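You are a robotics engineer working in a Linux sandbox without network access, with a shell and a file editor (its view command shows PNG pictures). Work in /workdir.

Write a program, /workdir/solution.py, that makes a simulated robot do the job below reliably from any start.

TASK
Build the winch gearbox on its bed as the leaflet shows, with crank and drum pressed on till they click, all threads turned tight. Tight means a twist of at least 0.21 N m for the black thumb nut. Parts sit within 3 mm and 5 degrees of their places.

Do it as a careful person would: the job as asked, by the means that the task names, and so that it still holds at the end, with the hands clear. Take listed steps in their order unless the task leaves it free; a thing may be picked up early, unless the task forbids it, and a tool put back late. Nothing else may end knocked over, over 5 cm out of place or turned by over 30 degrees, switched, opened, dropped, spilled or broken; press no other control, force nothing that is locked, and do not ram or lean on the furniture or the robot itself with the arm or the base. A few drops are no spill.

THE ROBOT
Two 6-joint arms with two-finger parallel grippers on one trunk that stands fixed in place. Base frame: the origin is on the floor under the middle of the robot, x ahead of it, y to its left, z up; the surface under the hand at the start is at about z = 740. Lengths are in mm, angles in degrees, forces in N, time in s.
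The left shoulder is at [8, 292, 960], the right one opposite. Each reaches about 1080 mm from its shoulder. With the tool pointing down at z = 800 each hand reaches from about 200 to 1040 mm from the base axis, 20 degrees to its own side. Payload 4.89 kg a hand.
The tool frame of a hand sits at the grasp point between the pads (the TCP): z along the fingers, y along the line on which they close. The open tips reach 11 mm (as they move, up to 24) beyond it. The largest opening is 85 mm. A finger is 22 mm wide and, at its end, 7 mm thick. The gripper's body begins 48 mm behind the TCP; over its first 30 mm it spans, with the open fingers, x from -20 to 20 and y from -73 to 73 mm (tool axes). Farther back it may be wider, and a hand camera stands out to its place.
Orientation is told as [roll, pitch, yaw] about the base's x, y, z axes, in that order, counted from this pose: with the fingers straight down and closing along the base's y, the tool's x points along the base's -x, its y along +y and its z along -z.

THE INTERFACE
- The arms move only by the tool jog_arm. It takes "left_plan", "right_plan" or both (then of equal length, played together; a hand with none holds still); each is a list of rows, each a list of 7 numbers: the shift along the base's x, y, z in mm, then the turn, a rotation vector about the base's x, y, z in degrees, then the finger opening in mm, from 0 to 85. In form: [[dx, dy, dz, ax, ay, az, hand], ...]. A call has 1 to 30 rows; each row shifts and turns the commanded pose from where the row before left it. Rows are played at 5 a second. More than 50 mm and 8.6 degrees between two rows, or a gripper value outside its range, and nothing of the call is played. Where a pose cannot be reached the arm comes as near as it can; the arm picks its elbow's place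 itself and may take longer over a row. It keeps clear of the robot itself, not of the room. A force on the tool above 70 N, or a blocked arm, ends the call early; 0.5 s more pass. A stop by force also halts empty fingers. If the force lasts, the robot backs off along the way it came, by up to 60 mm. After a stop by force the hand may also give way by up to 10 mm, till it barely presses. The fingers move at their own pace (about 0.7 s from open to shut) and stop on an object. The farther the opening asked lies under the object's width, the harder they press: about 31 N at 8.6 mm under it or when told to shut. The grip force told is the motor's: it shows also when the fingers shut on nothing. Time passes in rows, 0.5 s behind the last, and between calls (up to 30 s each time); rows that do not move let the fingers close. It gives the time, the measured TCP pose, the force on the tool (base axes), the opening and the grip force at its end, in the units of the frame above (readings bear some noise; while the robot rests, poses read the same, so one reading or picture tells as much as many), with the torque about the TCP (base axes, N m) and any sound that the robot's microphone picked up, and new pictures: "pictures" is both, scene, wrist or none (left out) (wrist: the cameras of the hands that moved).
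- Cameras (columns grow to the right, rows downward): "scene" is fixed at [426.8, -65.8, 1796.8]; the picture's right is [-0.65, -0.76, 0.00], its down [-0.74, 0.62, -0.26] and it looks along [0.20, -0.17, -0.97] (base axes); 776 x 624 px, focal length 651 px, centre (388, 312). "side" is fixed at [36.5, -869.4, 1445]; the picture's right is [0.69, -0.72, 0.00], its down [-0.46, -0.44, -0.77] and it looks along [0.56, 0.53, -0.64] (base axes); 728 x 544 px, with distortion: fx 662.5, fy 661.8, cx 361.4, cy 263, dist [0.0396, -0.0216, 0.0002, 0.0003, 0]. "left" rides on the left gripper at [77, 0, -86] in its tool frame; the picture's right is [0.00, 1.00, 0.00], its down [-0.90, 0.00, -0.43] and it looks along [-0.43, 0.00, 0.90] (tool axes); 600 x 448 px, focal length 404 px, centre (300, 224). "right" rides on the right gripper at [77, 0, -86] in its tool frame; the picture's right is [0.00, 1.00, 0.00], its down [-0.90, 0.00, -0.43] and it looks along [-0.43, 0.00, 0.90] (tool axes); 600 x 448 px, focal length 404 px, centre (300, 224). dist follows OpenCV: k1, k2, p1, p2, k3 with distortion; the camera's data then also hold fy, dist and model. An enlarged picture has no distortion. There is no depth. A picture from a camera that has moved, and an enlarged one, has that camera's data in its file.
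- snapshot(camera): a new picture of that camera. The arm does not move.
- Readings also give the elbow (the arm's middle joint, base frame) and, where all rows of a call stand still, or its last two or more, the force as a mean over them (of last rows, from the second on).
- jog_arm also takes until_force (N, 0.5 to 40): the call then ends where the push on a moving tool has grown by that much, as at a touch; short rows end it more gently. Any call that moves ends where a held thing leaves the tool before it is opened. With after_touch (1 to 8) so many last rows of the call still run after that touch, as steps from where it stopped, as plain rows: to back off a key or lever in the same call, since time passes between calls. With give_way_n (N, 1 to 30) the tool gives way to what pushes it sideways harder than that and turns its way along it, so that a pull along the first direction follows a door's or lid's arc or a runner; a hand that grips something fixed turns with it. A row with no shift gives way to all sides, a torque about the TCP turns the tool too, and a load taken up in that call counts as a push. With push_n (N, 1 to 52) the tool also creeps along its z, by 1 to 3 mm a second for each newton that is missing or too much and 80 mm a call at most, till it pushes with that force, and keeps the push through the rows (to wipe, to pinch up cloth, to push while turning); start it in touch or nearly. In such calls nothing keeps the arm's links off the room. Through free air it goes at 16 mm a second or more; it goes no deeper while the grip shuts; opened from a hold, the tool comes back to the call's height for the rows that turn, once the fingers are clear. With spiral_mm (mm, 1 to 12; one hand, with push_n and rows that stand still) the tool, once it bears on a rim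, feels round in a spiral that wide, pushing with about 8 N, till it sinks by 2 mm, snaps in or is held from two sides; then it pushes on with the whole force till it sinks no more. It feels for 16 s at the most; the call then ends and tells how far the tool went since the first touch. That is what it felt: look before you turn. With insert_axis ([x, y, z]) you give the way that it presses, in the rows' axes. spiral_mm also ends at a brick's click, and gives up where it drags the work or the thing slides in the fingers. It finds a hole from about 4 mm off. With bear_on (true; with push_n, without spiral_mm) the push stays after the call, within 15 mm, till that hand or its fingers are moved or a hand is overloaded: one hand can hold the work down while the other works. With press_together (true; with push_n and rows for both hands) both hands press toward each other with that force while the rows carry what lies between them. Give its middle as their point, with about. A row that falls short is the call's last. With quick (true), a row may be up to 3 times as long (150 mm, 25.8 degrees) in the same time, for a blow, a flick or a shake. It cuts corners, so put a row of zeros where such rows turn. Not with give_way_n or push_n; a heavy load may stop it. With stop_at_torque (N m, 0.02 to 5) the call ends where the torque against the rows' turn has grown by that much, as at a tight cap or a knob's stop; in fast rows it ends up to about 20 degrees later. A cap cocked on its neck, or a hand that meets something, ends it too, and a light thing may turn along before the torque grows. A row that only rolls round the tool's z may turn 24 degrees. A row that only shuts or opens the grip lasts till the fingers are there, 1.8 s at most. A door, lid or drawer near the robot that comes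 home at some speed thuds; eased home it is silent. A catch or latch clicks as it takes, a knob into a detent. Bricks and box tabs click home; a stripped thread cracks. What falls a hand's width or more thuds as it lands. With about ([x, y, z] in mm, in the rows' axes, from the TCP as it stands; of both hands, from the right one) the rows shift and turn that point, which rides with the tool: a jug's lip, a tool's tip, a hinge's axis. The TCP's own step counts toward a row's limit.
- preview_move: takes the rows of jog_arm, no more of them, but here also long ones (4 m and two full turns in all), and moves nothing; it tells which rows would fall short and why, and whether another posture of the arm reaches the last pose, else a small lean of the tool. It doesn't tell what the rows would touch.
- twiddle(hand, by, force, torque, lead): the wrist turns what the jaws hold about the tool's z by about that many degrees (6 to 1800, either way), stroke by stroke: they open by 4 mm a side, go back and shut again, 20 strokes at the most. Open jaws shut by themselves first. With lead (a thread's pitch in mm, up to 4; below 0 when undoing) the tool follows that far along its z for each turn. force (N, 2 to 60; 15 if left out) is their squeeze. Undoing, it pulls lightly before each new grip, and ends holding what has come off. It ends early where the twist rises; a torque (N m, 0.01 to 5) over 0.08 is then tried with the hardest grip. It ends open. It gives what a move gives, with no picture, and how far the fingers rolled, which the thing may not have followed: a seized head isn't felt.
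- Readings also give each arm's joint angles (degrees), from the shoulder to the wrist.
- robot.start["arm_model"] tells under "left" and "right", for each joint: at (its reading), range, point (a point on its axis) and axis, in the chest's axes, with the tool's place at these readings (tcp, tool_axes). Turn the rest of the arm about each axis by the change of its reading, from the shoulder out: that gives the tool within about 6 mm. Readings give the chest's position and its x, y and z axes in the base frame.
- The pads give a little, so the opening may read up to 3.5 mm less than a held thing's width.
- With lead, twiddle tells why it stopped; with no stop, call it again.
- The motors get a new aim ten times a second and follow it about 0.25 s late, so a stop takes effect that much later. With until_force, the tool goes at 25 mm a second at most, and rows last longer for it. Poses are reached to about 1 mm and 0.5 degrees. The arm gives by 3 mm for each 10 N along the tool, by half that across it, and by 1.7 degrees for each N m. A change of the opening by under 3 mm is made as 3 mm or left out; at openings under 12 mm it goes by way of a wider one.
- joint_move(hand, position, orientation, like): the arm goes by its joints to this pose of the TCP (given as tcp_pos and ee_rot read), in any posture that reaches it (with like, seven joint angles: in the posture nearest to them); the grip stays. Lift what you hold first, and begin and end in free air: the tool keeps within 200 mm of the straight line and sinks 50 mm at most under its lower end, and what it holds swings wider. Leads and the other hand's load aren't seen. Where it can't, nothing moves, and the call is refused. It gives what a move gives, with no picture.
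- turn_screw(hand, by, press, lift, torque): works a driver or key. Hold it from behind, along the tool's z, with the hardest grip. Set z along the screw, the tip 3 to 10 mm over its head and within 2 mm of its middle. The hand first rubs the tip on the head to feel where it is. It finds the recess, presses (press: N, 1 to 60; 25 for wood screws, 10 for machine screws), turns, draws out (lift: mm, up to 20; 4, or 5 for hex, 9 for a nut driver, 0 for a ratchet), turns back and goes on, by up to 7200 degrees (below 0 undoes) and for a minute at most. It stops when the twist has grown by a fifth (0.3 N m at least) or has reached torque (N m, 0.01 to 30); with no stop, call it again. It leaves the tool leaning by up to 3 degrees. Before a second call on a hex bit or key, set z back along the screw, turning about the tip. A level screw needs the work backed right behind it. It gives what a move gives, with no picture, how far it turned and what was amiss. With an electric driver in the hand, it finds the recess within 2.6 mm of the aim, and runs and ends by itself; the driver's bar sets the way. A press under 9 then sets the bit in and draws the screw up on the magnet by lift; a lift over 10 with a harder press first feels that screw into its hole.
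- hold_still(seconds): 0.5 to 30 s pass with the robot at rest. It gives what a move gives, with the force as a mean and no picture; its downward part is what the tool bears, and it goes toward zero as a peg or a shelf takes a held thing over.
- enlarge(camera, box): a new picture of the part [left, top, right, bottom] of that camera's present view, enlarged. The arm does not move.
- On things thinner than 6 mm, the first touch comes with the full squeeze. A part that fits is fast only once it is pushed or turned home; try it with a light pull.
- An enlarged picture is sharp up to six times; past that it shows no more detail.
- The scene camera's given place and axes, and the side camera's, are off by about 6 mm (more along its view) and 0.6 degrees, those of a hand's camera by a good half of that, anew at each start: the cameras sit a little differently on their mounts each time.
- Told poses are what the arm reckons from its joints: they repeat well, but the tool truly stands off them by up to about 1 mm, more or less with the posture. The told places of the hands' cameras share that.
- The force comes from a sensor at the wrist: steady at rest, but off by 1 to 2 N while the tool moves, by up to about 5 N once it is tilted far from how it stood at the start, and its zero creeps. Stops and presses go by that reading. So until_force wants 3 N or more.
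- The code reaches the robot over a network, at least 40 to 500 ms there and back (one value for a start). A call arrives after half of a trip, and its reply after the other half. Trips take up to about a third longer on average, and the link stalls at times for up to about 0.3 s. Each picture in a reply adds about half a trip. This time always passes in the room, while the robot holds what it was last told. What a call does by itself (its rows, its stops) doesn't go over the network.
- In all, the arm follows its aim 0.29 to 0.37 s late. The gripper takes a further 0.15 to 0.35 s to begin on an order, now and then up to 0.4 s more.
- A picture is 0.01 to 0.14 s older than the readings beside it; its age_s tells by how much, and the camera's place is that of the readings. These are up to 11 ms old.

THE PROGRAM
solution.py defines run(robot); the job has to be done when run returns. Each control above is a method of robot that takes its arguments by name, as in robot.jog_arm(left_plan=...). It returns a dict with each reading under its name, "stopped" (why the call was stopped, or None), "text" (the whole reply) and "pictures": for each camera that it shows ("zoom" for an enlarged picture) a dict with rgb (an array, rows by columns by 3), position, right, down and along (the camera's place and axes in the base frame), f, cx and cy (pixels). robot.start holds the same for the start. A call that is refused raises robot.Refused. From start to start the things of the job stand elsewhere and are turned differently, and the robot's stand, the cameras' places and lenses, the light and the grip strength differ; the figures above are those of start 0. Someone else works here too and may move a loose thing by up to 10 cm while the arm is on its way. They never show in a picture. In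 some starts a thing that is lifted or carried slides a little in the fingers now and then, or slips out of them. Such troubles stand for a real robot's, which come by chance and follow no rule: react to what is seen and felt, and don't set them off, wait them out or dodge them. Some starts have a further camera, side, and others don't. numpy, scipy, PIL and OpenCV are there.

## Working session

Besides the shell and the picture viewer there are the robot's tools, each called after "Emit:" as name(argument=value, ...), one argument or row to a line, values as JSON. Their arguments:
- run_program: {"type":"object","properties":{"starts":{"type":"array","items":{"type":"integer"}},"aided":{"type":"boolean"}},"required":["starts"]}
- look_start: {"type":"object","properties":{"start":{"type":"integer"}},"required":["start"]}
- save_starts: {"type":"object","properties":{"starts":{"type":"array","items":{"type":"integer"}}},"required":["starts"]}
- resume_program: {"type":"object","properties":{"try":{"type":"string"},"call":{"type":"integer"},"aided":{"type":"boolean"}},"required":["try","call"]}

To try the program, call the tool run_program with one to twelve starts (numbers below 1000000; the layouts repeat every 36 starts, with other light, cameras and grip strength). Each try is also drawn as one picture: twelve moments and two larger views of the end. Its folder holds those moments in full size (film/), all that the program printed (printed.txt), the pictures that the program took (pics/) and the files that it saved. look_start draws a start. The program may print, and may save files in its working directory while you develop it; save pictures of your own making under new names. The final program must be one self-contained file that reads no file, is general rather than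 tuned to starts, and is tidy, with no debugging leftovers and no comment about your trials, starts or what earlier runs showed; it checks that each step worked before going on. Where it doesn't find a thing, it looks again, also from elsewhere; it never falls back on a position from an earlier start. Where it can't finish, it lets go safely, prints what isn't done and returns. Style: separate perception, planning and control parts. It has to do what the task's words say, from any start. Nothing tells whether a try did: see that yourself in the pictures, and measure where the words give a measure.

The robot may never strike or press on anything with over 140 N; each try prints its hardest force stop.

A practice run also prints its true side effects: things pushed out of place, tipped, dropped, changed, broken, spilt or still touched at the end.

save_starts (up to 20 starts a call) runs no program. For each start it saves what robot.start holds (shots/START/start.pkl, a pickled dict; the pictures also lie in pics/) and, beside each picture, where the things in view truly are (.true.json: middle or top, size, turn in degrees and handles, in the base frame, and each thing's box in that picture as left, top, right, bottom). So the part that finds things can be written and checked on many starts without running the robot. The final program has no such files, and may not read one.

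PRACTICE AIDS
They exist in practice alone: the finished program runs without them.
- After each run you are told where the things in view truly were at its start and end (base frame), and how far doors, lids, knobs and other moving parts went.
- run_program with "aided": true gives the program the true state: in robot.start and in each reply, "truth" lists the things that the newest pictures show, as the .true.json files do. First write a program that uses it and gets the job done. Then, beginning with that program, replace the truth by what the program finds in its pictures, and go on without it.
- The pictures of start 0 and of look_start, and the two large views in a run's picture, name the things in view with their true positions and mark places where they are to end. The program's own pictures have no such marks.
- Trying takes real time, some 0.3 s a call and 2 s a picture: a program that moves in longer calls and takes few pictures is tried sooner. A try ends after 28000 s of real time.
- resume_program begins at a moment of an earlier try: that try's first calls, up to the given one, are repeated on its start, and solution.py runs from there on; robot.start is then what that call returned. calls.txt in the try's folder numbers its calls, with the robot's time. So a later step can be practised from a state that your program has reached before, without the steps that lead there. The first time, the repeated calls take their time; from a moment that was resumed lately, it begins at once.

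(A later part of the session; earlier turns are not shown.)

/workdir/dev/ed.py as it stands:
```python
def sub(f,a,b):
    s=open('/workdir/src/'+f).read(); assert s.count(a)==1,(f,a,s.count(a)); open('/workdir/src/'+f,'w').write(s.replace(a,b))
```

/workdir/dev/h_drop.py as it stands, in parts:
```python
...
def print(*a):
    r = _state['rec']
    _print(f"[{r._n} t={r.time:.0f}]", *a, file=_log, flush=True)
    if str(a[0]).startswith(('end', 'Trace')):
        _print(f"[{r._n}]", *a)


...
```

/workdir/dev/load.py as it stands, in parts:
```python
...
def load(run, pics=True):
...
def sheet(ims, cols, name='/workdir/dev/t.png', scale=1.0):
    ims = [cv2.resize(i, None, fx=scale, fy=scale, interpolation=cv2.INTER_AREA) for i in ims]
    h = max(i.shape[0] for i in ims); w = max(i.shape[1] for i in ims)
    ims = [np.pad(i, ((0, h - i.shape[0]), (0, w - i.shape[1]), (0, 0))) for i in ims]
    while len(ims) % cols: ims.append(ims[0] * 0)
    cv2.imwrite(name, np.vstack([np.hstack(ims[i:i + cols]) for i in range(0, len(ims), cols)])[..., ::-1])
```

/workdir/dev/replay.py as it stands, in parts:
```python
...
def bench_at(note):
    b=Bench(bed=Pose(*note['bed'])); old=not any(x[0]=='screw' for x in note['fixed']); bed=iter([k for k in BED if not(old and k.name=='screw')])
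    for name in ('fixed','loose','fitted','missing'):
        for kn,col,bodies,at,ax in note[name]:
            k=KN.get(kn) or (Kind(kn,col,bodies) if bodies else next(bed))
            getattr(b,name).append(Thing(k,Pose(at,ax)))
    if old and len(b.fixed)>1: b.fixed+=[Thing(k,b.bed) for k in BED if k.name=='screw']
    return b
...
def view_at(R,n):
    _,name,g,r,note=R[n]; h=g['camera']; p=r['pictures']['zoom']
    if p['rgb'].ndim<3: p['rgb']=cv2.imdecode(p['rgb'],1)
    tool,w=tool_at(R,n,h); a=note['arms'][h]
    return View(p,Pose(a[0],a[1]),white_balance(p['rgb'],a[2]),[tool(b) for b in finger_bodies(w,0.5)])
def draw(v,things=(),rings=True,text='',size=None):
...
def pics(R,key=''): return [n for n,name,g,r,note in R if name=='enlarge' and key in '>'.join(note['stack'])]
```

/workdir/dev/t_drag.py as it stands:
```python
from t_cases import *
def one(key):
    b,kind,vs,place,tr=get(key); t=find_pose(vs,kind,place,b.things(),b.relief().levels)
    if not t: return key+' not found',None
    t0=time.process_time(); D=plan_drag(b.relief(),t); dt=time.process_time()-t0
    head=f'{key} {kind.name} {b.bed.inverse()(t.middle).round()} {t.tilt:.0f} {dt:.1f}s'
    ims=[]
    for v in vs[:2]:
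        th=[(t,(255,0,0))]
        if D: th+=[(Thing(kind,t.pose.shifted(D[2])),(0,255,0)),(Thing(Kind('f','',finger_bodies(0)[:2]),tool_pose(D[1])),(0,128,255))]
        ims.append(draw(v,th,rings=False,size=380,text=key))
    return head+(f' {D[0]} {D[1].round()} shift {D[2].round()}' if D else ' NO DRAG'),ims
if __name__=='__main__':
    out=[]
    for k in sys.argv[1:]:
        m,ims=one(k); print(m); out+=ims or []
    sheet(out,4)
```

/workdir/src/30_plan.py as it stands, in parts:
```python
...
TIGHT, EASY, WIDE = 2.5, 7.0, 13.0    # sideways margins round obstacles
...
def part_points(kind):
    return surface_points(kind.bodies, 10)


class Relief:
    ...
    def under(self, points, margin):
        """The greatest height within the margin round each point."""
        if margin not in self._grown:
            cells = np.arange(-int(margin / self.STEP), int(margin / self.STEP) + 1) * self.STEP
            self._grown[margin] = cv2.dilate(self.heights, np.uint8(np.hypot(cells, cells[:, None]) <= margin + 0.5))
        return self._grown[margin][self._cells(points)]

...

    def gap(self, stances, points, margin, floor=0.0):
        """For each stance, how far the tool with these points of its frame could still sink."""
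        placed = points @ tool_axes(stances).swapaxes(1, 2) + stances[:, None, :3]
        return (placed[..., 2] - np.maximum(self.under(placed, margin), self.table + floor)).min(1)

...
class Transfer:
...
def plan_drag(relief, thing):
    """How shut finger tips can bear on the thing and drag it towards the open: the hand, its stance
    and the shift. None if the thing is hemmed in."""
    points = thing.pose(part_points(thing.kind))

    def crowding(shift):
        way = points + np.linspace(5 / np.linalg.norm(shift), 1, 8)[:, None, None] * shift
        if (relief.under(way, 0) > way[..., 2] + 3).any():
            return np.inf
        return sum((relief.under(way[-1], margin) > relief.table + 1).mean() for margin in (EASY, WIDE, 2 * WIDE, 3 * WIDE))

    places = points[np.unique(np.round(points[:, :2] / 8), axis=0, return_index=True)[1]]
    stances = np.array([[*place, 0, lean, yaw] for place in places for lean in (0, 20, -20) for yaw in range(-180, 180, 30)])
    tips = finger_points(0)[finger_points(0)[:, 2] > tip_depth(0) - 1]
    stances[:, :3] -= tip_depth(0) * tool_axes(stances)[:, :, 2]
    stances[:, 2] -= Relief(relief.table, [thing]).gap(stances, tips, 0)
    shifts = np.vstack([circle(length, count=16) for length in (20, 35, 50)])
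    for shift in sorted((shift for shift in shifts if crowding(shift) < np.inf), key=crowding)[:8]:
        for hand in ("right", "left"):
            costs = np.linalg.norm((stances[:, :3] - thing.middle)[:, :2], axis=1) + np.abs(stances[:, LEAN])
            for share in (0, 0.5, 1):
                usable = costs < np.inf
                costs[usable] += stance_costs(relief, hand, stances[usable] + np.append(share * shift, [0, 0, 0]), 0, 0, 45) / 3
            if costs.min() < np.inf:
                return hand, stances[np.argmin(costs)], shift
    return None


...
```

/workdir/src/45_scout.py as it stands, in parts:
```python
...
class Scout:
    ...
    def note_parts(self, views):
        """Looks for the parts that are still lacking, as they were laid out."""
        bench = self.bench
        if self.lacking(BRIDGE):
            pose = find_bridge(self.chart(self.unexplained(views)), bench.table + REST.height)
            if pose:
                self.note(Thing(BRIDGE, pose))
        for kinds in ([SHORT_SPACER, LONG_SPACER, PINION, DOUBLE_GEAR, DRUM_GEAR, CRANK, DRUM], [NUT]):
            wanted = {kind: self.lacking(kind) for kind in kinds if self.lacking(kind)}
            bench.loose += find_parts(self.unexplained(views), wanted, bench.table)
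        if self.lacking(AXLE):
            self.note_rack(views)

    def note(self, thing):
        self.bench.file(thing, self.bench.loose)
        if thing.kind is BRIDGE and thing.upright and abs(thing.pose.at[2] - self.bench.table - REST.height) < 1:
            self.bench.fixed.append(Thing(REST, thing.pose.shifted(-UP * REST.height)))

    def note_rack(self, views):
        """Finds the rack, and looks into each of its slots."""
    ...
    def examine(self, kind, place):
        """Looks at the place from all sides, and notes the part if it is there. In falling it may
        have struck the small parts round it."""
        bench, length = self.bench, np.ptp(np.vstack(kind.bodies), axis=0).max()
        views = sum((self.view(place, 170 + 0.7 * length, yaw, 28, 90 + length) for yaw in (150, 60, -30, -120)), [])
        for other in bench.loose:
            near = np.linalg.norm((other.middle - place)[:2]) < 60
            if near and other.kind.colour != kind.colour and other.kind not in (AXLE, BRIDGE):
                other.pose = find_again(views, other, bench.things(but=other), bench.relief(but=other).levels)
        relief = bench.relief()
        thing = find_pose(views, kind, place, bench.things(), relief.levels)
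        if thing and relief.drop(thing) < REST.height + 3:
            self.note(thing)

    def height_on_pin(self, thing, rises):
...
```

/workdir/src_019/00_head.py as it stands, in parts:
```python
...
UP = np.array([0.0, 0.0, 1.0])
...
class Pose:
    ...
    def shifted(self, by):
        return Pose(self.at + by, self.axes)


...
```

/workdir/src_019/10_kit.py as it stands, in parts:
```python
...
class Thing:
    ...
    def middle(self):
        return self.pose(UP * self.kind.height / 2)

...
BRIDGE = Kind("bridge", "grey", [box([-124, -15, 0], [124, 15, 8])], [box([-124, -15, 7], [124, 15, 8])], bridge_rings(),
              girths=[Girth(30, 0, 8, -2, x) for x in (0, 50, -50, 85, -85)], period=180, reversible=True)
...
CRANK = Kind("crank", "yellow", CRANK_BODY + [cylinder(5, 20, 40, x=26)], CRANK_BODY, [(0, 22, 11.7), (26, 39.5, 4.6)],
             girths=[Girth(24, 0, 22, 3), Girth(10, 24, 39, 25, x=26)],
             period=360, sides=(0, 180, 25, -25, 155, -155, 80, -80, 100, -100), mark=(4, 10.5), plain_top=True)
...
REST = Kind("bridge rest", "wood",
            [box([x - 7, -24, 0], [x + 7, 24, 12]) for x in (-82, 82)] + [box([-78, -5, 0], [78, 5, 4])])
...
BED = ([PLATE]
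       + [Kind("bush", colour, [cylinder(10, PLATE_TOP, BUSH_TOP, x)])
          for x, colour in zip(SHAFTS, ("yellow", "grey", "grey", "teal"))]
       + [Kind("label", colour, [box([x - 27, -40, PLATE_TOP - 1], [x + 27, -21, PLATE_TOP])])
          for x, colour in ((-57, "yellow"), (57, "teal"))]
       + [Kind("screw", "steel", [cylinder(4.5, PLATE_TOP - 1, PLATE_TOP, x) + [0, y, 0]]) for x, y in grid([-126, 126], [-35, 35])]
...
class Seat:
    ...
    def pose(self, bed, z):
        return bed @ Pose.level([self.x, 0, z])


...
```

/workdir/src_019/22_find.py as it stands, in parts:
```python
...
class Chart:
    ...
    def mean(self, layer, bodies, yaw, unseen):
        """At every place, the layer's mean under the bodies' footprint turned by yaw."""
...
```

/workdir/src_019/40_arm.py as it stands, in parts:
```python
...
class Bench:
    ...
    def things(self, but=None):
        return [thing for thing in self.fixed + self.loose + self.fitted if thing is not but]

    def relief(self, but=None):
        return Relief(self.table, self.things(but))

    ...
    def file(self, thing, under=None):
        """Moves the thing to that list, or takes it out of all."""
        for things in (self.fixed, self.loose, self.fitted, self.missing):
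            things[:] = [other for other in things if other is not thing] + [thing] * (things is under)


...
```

View /workdir/dev/t.png

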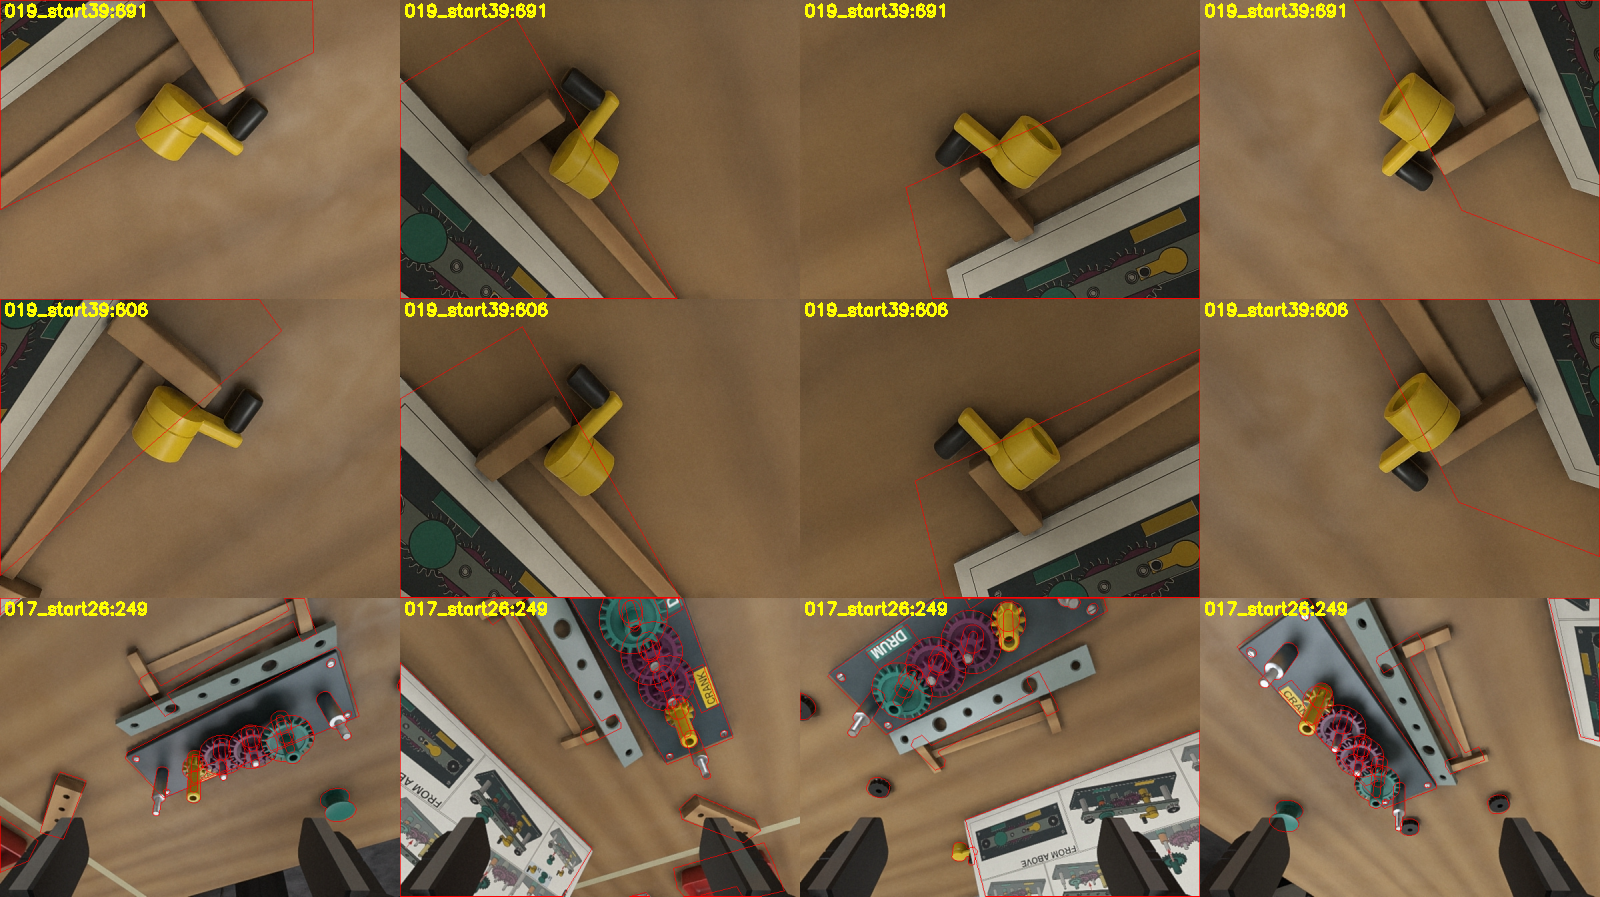

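```bash
cd /workdir/dev; cat > t_x.py <<'E'
from replay import *
R=load('019_start39',False); ims=[]
b=bench_at(R[70][4])
print([(t.kind.name,t.pose.at.round(),round(t.pose.yaw)) for t in b.fixed if t.kind not in BED]); print(b.bed.at)
p=None
for n in pics(R):
    T=[(t['name'],t['centre'],t['yaw'],t['tilt']) for t in R[n][3].get('truth') or [] if 'crank' in t['name'] and 'pinion' not in t['name'] or 'rest' in t['name'] or 'leaf' in t['name']]
    if T and T!=p: print(n,T); p=T
b=bench_at(R[600][4])
print([(t.kind.name,t.pose.at.round(),round(t.pose.yaw)) for t in b.fixed if t.kind not in BED])
b=bench_at(R[70][4])
for n in [n for n in pics(R,'survey') if n<70][-4:]+[n for n in pics(R) if 346<n<560 and R[n][2]['box'][2]-R[n][2]['box'][0]>590][:8]:
    ims.append(draw(view_at(R,n),[(t,(255,0,0)) for t in b.things()],rings=False,size=400,text=str(n)))
sheet(ims,4)
E
python3 t_x.py | cut -c1-250
```

```text
[('leaflet', array([ 756., -317.,  740.]), -3), ('leaflet', array([750., 418., 740.]), 0), ('clutter', array([  0.,   0., 740.]), 0), ('clutter', array([  0.,   0., 740.]), 0), ('bridge rest', array([ 650., -248.,  740.]), -87), ('axle rack', array([
[ 532.22 -250.19  740.07]
4 [('hand crank', [592.0, -302.0, 760.0], -99.0, 0), ('gearbox leaflet', [849.0, -323.0, 873.0], -93.0, 0)]
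7 [('hand crank', [592.0, -302.0, 760.0], -99.0, 0), ('launcher leaflet', [846.0, 420.0, 873.0], -90.0, 0)]
9 [('hand crank', [592.0, -302.0, 760.0], -99.0, 0)]
20 [('hand crank', [592.0, -302.0, 760.0], -99.0, 0), ('gearbox leaflet', [849.0, -323.0, 873.0], -93.0, 0)]
22 [('hand crank', [592.0, -302.0, 760.0], -99.0, 0)]
26 [('hand crank', [592.0, -302.0, 760.0], -99.0, 0), ('bridge rest', [651.0, -248.0, 746.0], -87.0, 0)]
41 [('hand crank', [592.0, -302.0, 760.0], -99.0, 0)]
43 [('hand crank', [592.0, -302.0, 760.0], -99.0, 0), ('bridge rest', [651.0, -248.0, 746.0], -87.0, 0)]
50 [('hand crank', [592.0, -302.0, 760.0], -99.0, 0)]
66 [('hand crank', [592.0, -302.0, 760.0], -99.0, 0), ('bridge rest', [651.0, -248.0, 746.0], -87.0, 0)]
70 [('hand crank', [592.0, -302.0, 760.0], -99.0, 0)]
78 [('hand crank', [592.0, -302.0, 760.0], -99.0, 0), ('bridge rest', [651.0, -248.0, 746.0], -87.0, 0)]
82 [('hand crank', [592.0, -302.0, 760.0], -99.0, 0)]
90 [('hand crank', [592.0, -302.0, 760.0], -99.0, 0), ('bridge rest', [651.0, -248.0, 746.0], -87.0, 0)]
94 [('hand crank', [592.0, -302.0, 760.0], -99.0, 0)]
105 [('hand crank', [592.0, -302.0, 760.0], -99.0, 0), ('bridge rest', [651.0, -248.0, 746.0], -87.0, 0)]
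109 [('hand crank', [592.0, -302.0, 760.0], -99.0, 0)]
118 [('hand crank', [592.0, -302.0, 760.0], -99.0, 0), ('bridge rest', [651.0, -248.0, 746.0], -87.0, 0)]
142 [('hand crank', [592.0, -302.0, 760.0], -99.0, 0), ('gearbox leaflet', [849.0, -323.0, 873.0], -93.0, 0)]
152 [('hand crank', [592.0, -302.0, 760.0], -99.0, 0), ('bridge rest', [651.0, -248.0, 746.0], -87.0, 0)]
174 [('hand crank', [592.0, -302.0, 760.0], -99.0, 0)]
181 [('hand crank', [592.0, -302.0, 760.0], -99.0, 0), ('bridge rest', [651.0, -248.0, 746.0], -87.0, 0)]
190 [('hand crank', [592.0, -302.0, 760.0], -99.0, 0)]
192 [('hand crank', [592.0, -302.0, 760.0], -99.0, 0), ('bridge rest', [651.0, -248.0, 746.0], -87.0, 0)]
194 [('hand crank', [592.0, -302.0, 760.0], -99.0, 0)]
196 [('hand crank', [592.0, -302.0, 760.0], -99.0, 0), ('bridge rest', [651.0, -248.0, 746.0], -87.0, 0)]
214 [('hand crank', [592.0, -302.0, 760.0], -99.0, 0)]
234 [('hand crank', [592.0, -302.0, 760.0], -99.0, 0), ('bridge rest', [651.0, -248.0, 746.0], -87.0, 0)]
238 [('hand crank', [592.0, -302.0, 760.0], -99.0, 0)]
245 [('hand crank', [592.0, -302.0, 760.0], -99.0, 0), ('bridge rest', [651.0, -248.0, 746.0], -87.0, 0)]
297 [('hand crank', [592.0, -302.0, 760.0], -99.0, 0)]
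305 [('hand crank', [592.0, -302.0, 760.0], -99.0, 0), ('bridge rest', [651.0, -248.0, 746.0], -87.0, 0)]
309 [('hand crank', [592.0, -302.0, 760.0], -99.0, 0)]
317 [('hand crank', [592.0, -302.0, 760.0], -99.0, 0), ('bridge rest', [651.0, -248.0, 746.0], -87.0, 0)]
337 [('hand crank', [592.0, -302.0, 760.0], -99.0, 0), ('bridge rest', [651.0, -248.0, 746.0], -88.0, 0)]
348 [('hand crank', [609.0, -331.0, 750.0], -145.0, 90), ('bridge rest', [651.0, -248.0, 746.0], -87.0, 0)]
379 [('hand crank', [743.0, -486.0, 750.0], -172.0, 90), ('bridge rest', [757.0, -409.0, 746.0], -81.0, 0)]
387 [('hand crank', [743.0, -486.0, 750.0], -172.0, 90)]
514 [('hand crank', [743.0, -486.0, 750.0], -172.0, 90), ('bridge rest', [757.0, -409.0, 746.0], -81.0, 0)]
559 [('hand crank', [743.0, -486.0, 750.0], -172.0, 90), ('gearbox leaflet', [884.0, -325.0, 873.0], -88.0, 0)]
561 [('hand crank', [743.0, -486.0, 750.0], -172.0, 90), ('bridge rest', [757.0, -409.0, 746.0], -81.0, 0)]
571 [('hand crank', [743.0, -486.0, 750.0], -172.0, 90), ('gearbox leaflet', [884.0, -325.0, 873.0], -88.0, 0)]
573 [('hand crank', [743.0, -486.0, 750.0], -172.0, 90), ('bridge rest', [757.0, -409.0, 746.0], -81.0, 0)]
590 [('hand crank', [746.0, -481.0, 750.0], -166.0, 90), ('gearbox leaflet', [885.0, -324.0, 873.0], -87.0, 0)]
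592 [('hand crank', [746.0, -481.0, 750.0], -166.0, 90), ('bridge rest', [764.0, -406.0, 746.0], -84.0, 0)]
602 [('hand crank', [746.0, -481.0, 750.0], -166.0, 90), ('gearbox leaflet', [885.0, -324.0, 873.0], -87.0, 0)]
606 [('hand crank', [746.0, -481.0, 750.0], -166.0, 90), ('bridge rest', [764.0, -406.0, 746.0], -84.0, 0)]
620 [('hand crank', [746.0, -481.0, 750.0], -166.0, 90), ('gearbox leaflet', [885.0, -324.0, 873.0], -87.0, 0)]
622 [('hand crank', [746.0, -481.0, 750.0], -166.0, 90), ('bridge rest', [764.0, -406.0, 746.0], -84.0, 0)]
639 [('hand crank', [746.0, -481.0, 750.0], -166.0, 90), ('gearbox leaflet', [885.0, -324.0, 873.0], -87.0, 0)]
641 [('hand crank', [746.0, -481.0, 750.0], -166.0, 90), ('bridge rest', [764.0, -406.0, 746.0], -84.0, 0)]
657 [('hand crank', [746.0, -478.0, 750.0], -166.0, 90), ('gearbox leaflet', [885.0, -324.0, 873.0], -87.0, 0)]
659 [('hand crank', [746.0, -478.0, 750.0], -166.0, 90), ('bridge rest', [764.0, -406.0, 746.0], -85.0, 0)]
669 [('hand crank', [746.0, -478.0, 750.0], -166.0, 90), ('gearbox leaflet', [885.0, -324.0, 873.0], -87.0, 0)]
673 [('hand crank', [746.0, -478.0, 750.0], -166.0, 90), ('bridge rest', [764.0, -406.0, 746.0], -85.0, 0)]
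687 [('hand crank', [746.0, -475.0, 750.0], -159.0, 90), ('gearbox leaflet', [885.0, -324.0, 873.0], -87.0, 0)]
691 [('hand crank', [746.0, -475.0, 750.0], -159.0, 90), ('bridge rest', [765.0, -406.0, 746.0], -85.0, 0)]
699 [('hand crank', [746.0, -475.0, 750.0], -159.0, 90), ('gearbox leaflet', [885.0, -324.0, 873.0], -87.0, 0)]
703 [('hand crank', [746.0, -475.0, 750.0], -159.0, 90), ('bridge rest', [765.0, -406.0, 746.0], -85.0, 0)]
[('leaflet', array([ 756., -317.,  740.]), -3), ('leaflet', array([750., 418., 740.]), 0), ('clutter', array([  0.,   0., 740.]), 0), ('clutter', array([  0.,   0., 740.]), 0), ('bridge rest', array([ 650., -248.,  740.]), -87), ('axle rack', array([
```

View /workdir/dev/t.png

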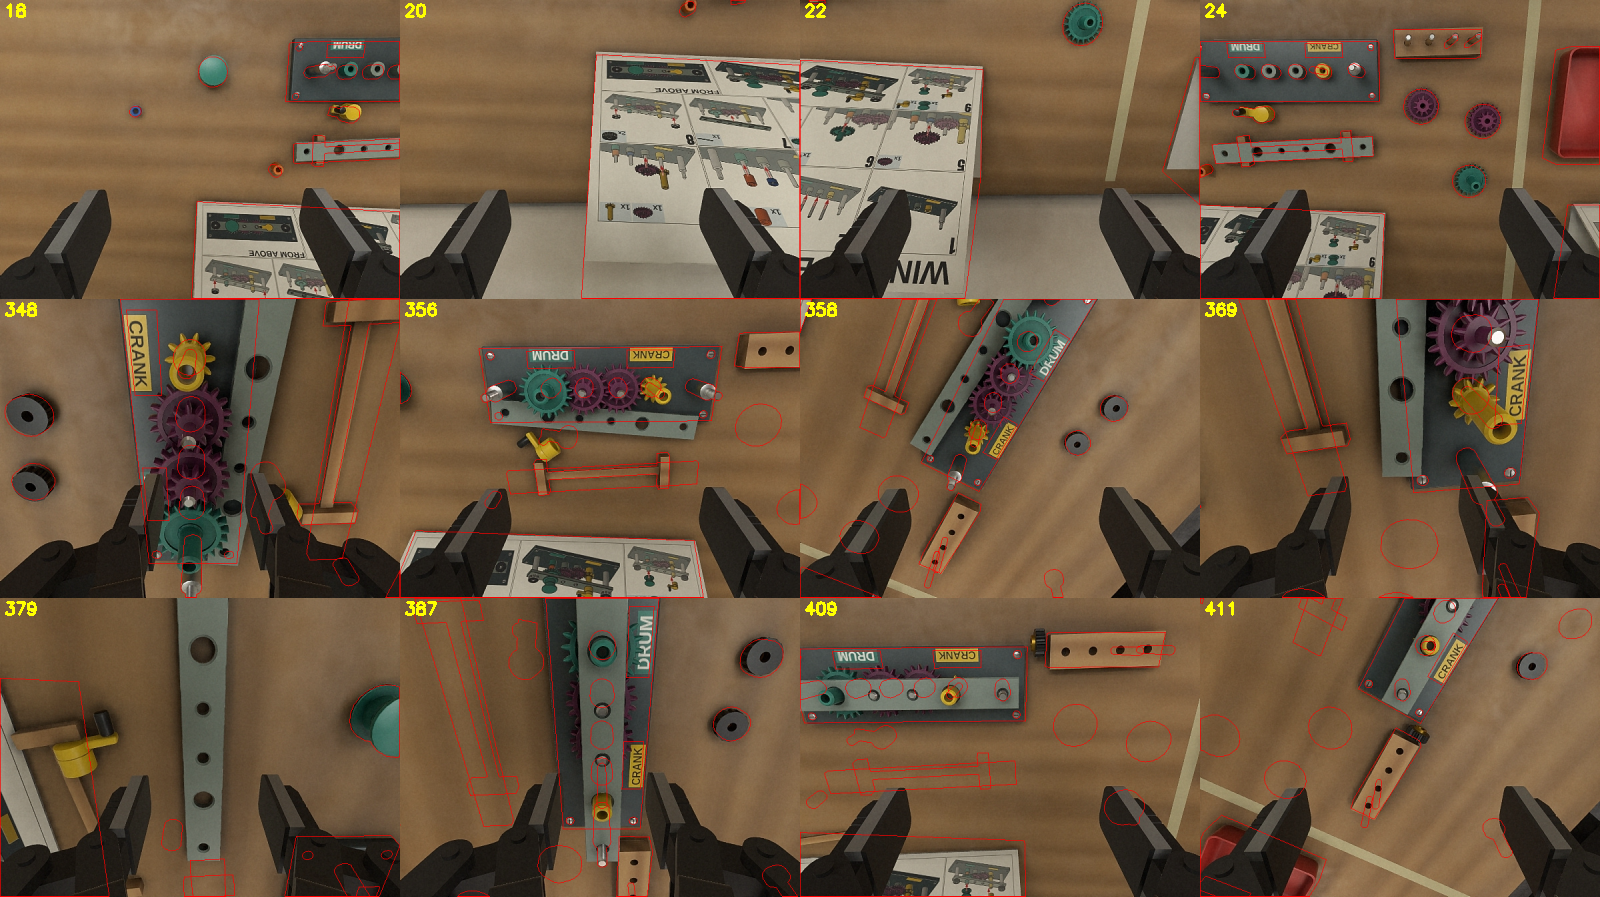

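```bash
cd /workdir; python3 dev/show.py 019_start39 366 390 bridge | cut -c1-220; cd dev; cat > t_x.py <<'E'
from replay import *
R=load('019_start39',False)
for n in (368,370,372,373,374,376,378):
    note=R[n][4]; b=bench_at(note)
    print(n,note['held'] and (note['held'][2].round(1),note['held'][3].round(2).tolist()),[(t.kind.name,t.middle.round(),round(t.tilt),round(t.pose.yaw)) for t in b.loose+b.missing if t.kind in (BRIDGE,CRANK)], [(t.kind.name,t.pose.at.round()) for t in b.fixed if t.kind is REST])
    if 'right_plan' in R[n][2]: print(np.cumsum(np.array(R[n][2]['right_plan'])[:,:6],0).round()[::2].tolist())
E
python3 t_x.py
```

```text
366 mine><genexpr>>view>look [([571.0, -257.0, 756.0], -95.0, 0), ([651.0, -248.0, 746.0], -87.0, 0)]
367 r pick>send>travel>jog_arm 16r[-15 4 -70 6 2 103]52  -> 594.2 -171.7 922.1 | 0 -8 -18 w 52.1 F -1 -1 1  
368 r pick>send>travel>jog_arm 16r[-15 4 -70 -4 6 103]52  -> 578.5 -167.9 851.9 | -0 0 85 w 52.1 F -0 -0 0  
369 pick>look [([571.0, -257.0, 756.0], -95.0, 0), ([651.0, -248.0, 746.0], -87.0, 0)]
370 r pick>jog_arm 5r[1 -0 -35 0 0 0]52  -> 579.7 -167.9 816.4 | 0 -0 85 w 52.1 F 0 -0 1  
371 r pick>feel>jog_arm 13r[0 -0 -40 -0 0 0]52 until_=8.0 -> 580.0 -168.4 776.7 | 0 0 85 w 52.1 F -0 0 1  
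372 r pick>grip>jog_arm 1r[0 0 0 0 0 0]0  -> 580.0 -168.4 776.8 | 0 0 85 w 30.0 F -0 1 1  
373 r ace>lower>travel>jog_arm 21r[115 14 10 -0 -0 2]0  -> 694.4 -153.9 787.1 | 0 0 86 w 30.0 F -2 1 1  
374 r ace>lower>travel>jog_arm 20r[-35 -247 -8 -0 -0 3]0  -> 660.2 -400.5 778.2 | -0 0 90 w 30.0 F -0 0 -0  
375 r place>lower>feel>jog_arm 6r[0 -0 -18 -0 0 -0]0 until_=8.0 -> 660.4 -400.8 765.2 | 0 1 90 w 30.0 F 0 0 2 row 6: touch; the commanded pose now lies on the row's line, as far al 
376 r ace>release>grip>jog_arm 1r[0 0 0 0 0 0]40  -> 660.4 -400.9 765.3 | 0 0 90 w 40.0 F 0 -0 1  
377 r release>back_off>jog_arm 7r[0 0 75 0 0 0]40  -> 660.2 -400.9 839.7 | 0 0 90 w 40.0 F -0 0 -0  
378 r pick>send>travel>jog_arm 5r[0 -89 -0 0 -0 0]52  -> 660.6 -490.7 839.6 | 0 0 90 w 52.1 F -0 0 0  
379 pick>look [([660.0, -490.0, 744.0], -90.0, 0), ([757.0, -409.0, 746.0], -81.0, 0)]
380 r pick>jog_arm 5r[-0 0 -35 0 -0 0]52  -> 659.8 -489.5 804.8 | -0 0 90 w 52.1 F -0 -0 0  
381 r pick>feel>jog_arm 13r[1 -1 -40 0 0 -0]52 until_=8.0 -> 660.2 -490.7 764.3 | 0 0 90 w 52.1 F -0 -0 1  
382 r pick>grip>jog_arm 1r[0 0 0 0 0 0]0  -> 660.1 -491.5 764.2 | 0 0 90 w 30.0 F 0 0 1  
383 r ace>lower>travel>jog_arm 22r[-128 240 99 0 -0 0]0  -> 531.9 -251.2 862.8 | -0 -0 90 w 30.0 F -1 1 -1  
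384 r place>lower>feel>jog_arm 14r[0 -0 -43 -0 0 -0]0 until_=8.0 -> 532.2 -251.3 825.1 | -0 -0 90 w 30.0 F 0 0 1 row 14: touch; the commanded pose now lies on the row's line, as far a 
385 r ace>release>grip>jog_arm 1r[0 0 0 0 0 0]40  -> 532.0 -251.3 825.1 | -0 -0 90 w 40.0 F -0 0 0  
386 r release>back_off>jog_arm 7r[-0 -0 75 0 0 0]40  -> 531.7 -251.2 899.7 | -0 -0 90 w 40.0 F -1 -0 1  
387 _seat>height_on_pin>look [([532.0, -250.0, 805.0], -90.0, 0)]
388 r view>send>travel>jog_arm 18r[-19 8 86 6 -8 -110]85  -> 512.6 -243.7 986.8 | 0 -12 -20 w 84.8 F -0 -1 -0  
389 >height_on_pin>view>look [([532.0, -250.0, 805.0], -90.0, 0)]
390 r pick>send>travel>jog_arm 9r[-114 -54 -145 6 10 -25]51  -> 398.7 -297.1 841.4 | -0 -0 -45 w 50.7 F 0 0 0  
368 None [('crank', array([ 595., -292.,  751.]), 0, -100), ('bridge', array([ 571., -256.,  756.]), 0, 85)] [('bridge rest', array([ 650., -248.,  740.])), ('bridge rest', array([ 571., -256.,  740.]))]
[[-1.0, 0.0, -5.0, 0.0, 1.0, 7.0], [-3.0, 1.0, -15.0, 0.0, 2.0, 22.0], [-5.0, 2.0, -25.0, -0.0, 3.0, 37.0], [-8.0, 2.0, -35.0, -0.0, 4.0, 51.0], [-10.0, 3.0, -45.0, -1.0, 4.0, 66.0], [-12.0, 3.0, -55.0, -2.0, 5.0, 81.0], [-14.0, 4.0, -65.0, -3.0, 5.0, 95.0], [-15.0, 4.0, -70.0, -4.0, 6.0, 103.0]]
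370 None [('crank', array([ 595., -292.,  751.]), 0, -100), ('bridge', array([ 572., -257.,  756.]), 0, 85)] [('bridge rest', array([ 650., -248.,  740.])), ('bridge rest', array([ 571., -256.,  740.]))]
[[0.0, -0.0, -6.0, 0.0, 0.0, 0.0], [1.0, -0.0, -29.0, 0.0, 0.0, 0.0], [1.0, -0.0, -35.0, 0.0, 0.0, 0.0]]
372 None [('crank', array([ 595., -292.,  751.]), 0, -100), ('bridge', array([ 572., -257.,  756.]), 0, 85)] [('bridge rest', array([ 650., -248.,  740.])), ('bridge rest', array([ 571., -256.,  740.]))]
[[0.0, 0.0, 0.0, 0.0, 0.0, 0.0]]
373 (array([89.3,  0. , 24.9]), [[-1.0, 0.0, 0.0], [0.0, 1.0, 0.0], [-0.0, 0.0, -1.0]]) [('crank', array([ 595., -292.,  751.]), 0, -100)] [('bridge rest', array([ 650., -248.,  740.])), ('bridge rest', array([ 571., -256.,  740.]))]
[[0.0, 0.0, 7.0, 0.0, 0.0, 0.0], [0.0, 0.0, 41.0, -0.0, 0.0, -0.0], [0.0, 0.0, 76.0, -0.0, 0.0, -0.0], [5.0, 6.0, 83.0, -0.0, 0.0, -0.0], [27.0, 29.0, 61.0, -0.0, 0.0, -0.0], [55.0, 58.0, 38.0, -0.0, 0.0, -0.0], [83.0, 88.0, 17.0, -0.0, 0.0, -0.0], [97.0, 103.0, 10.0, -0.0, 0.0, -0.0], [102.0, 81.0, 10.0, -0.0, -0.0, 0.0], [111.0, 36.0, 10.0, -0.0, -0.0, 1.0], [115.0, 14.0, 10.0, -0.0, -0.0, 2.0]]
374 (array([89.3,  0. , 24.9]), [[-1.0, 0.0, 0.0], [0.0, 1.0, 0.0], [-0.0, 0.0, -1.0]]) [('crank', array([ 595., -292.,  751.]), 0, -100)] [('bridge rest', array([ 650., -248.,  740.])), ('bridge rest', array([ 571., -256.,  740.]))]
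[[5.0, -22.0, -0.0, -0.0, -0.0, 0.0], [14.0, -67.0, -0.0, -0.0, -0.0, 1.0], [22.0, -111.0, -4.0, -0.0, -0.0, 2.0], [31.0, -155.0, 1.0, -0.0, -0.0, 3.0], [36.0, -176.0, 5.0, -0.0, -0.0, 3.0], [22.0, -189.0, 1.0, -0.0, -0.0, 3.0], [-7.0, -218.0, -0.0, -0.0, -0.0, 3.0], [-30.0, -242.0, -4.0, -0.0, -0.0, 3.0], [-35.0, -247.0, -5.0, -0.0, -0.0, 3.0], [-35.0, -247.0, -8.0, -0.0, -0.0, 3.0]]
376 None [('crank', array([ 595., -292.,  751.]), 0, -100), ('bridge', array([ 660., -490.,  744.]), 0, 90)] [('bridge rest', array([ 650., -248.,  740.])), ('bridge rest', array([ 571., -256.,  740.]))]
[[0.0, 0.0, 0.0, 0.0, 0.0, 0.0]]
378 None [('crank', array([ 595., -292.,  751.]), 0, -100), ('bridge', array([ 660., -490.,  744.]), 0, 90)] [('bridge rest', array([ 650., -248.,  740.])), ('bridge rest', array([ 571., -256.,  740.]))]
[[0.0, -15.0, -0.0, 0.0, -0.0, 0.0], [0.0, -74.0, -0.0, 0.0, -0.0, 0.0], [0.0, -89.0, -0.0, 0.0, -0.0, 0.0]]
```

```bash
cd /workdir/dev; python3 - <<'E'
from ed import sub
P='30_plan.py'
sub(P,'''    def gap(self, stances, points, margin, floor=0.0):''','''    def covers(self, thing):
        """Whether some of the thing lies under something that it would catch in rising."""
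        points = thing.pose(part_points(thing.kind))
        return self.under(points, 0).max() > points[:, 2].max() + 5

    def gap(self, stances, points, margin, floor=0.0):''')
sub(P,'''    and the shift. None if the thing is hemmed in."""''','''    and the shift. None if they cannot get at it."""''')
sub(P,'''        way = points + np.linspace(5 / np.linalg.norm(shift), 1, 8)[:, None, None] * shift
        if (relief.under(way, 0) > way[..., 2] + 3).any():
            return np.inf
        return sum((relief.under(way[-1], margin) > relief.table + 1).mean() for margin in (EASY, WIDE, 2 * WIDE, 3 * WIDE))
''','''        way = points + np.linspace(0, 1, 10)[:, None, None] * shift
        blocked = (relief.under(way, 0) > way[..., 2] + 3).sum(1).max()
        near = [relief.under(way[-1], margin) > relief.table + 1 for margin in (EASY, WIDE, 2 * WIDE, 3 * WIDE)]
        return 0.1 * blocked + np.mean(near)
''')
sub(P,'''sorted((shift for shift in shifts if crowding(shift) < np.inf), key=crowding)[:8]''','''sorted(shifts, key=crowding)[:8]''')
S='45_scout.py'
sub(S,'''            if pose:
                self.note(Thing(BRIDGE, pose))
''','''            if pose:
                bench.loose.append(Thing(BRIDGE, pose))
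                bench.fixed.append(Thing(REST, pose.shifted(-UP * REST.height)))
''')
sub(S,'''    def note(self, thing):
        self.bench.file(thing, self.bench.loose)
        if thing.kind is BRIDGE and thing.upright and abs(thing.pose.at[2] - self.bench.table - REST.height) < 1:
            self.bench.fixed.append(Thing(REST, thing.pose.shifted(-UP * REST.height)))

''','')
sub(S,'''            self.note(thing)
''','''            bench.loose.append(thing)
''')
E
grep -n "note(" ../src/*.py; python3 t_drag.py 019_start48:247 019_start56:307 019_start39:360 019_start39:691 019_start59:113 019_start68:311 017_start26:249 017_start7:353 017_start9:272 017_start29:448; grep -l "bridge: it is no longer" ../runs/*/log.txt;  grep -h "bridge:" ../runs/01[468]*/log.txt ../runs/020*/log.txt
```

```text
019_start48:247 bridge [14. 63.  4.] 0 0.6s right [ 950. -256.  774.    0.   20.  -90.] shift [19. 46.  0.]
019_start56:307 bridge [-9. 65.  4.] 0 1.1s right [ 902. -236.  772.    0.    0. -150.] shift [13. 32.  0.]
019_start39:360 bridge [ 7. 39. 16.] 0 1.2s right [ 587. -234.  784.    0.    0.  -60.] shift [ 35. -35.   0.]
019_start39:691 crank [213. 219.  12.] 90 0.4s right [ 745. -462.  788.    0.    0.  -90.] shift [-50.   0.   0.]
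019_start59:113 axle [-96. -55.   4.] 90 0.2s right [ 672. -140.  772.    0.    0.    0.] shift [-13.  32.   0.]
019_start68:311 axle [-120.  -35.   16.] 90 0.2s right [ 745. -134.  784.    0.    0.    0.] shift [-46. -19.   0.]
017_start26:249 bridge [14. 70. 10.] 26 2.4s right [ 802. -259.  784.    0.    0. -150.] shift [ 0. 50.  0.]
017_start7:353 bridge [-15.  57.   4.] 0 1.0s right [ 890. -240.  772.    0.    0.  -90.] shift [ 19. -46.   0.]
017_start9:272 long spacer [124.  62.   8.] 90 0.2s right [ 884. -374.  780.    0.    0. -150.] shift [ 0. 50.  0.]
017_start29:448 bridge [ 3. 83. 10.] 26 2.6s right [ 818. -247.  783.    0.    0. -150.] shift [19. 46.  0.]
../runs/019_start50/log.txt
[236 t=562] bridge: no way to take the bridge
[236 t=562] bridge: no way to take the bridge
[236 t=562] bridge: no way to take the bridge
[236 t=562] bridge: no way to take the bridge
[236 t=562] bridge: no way to take the bridge
[236 t=562] bridge: no way to take the bridge
[236 t=562] bridge: no way to take the bridge
[236 t=562] bridge: no way to take the bridge
[236 t=562] bridge: no way to take the bridge
[209 t=445] bridge: no free way for the right hand
[222 t=470] bridge: the fingers did not close on it
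[186 t=420] bridge: injected drop
[236 t=563] bridge: stopped in row 10 (right hand): the held thing left the tool; the commanded pose is now the measured one
[244 t=579] bridge: it is not on its seat
```

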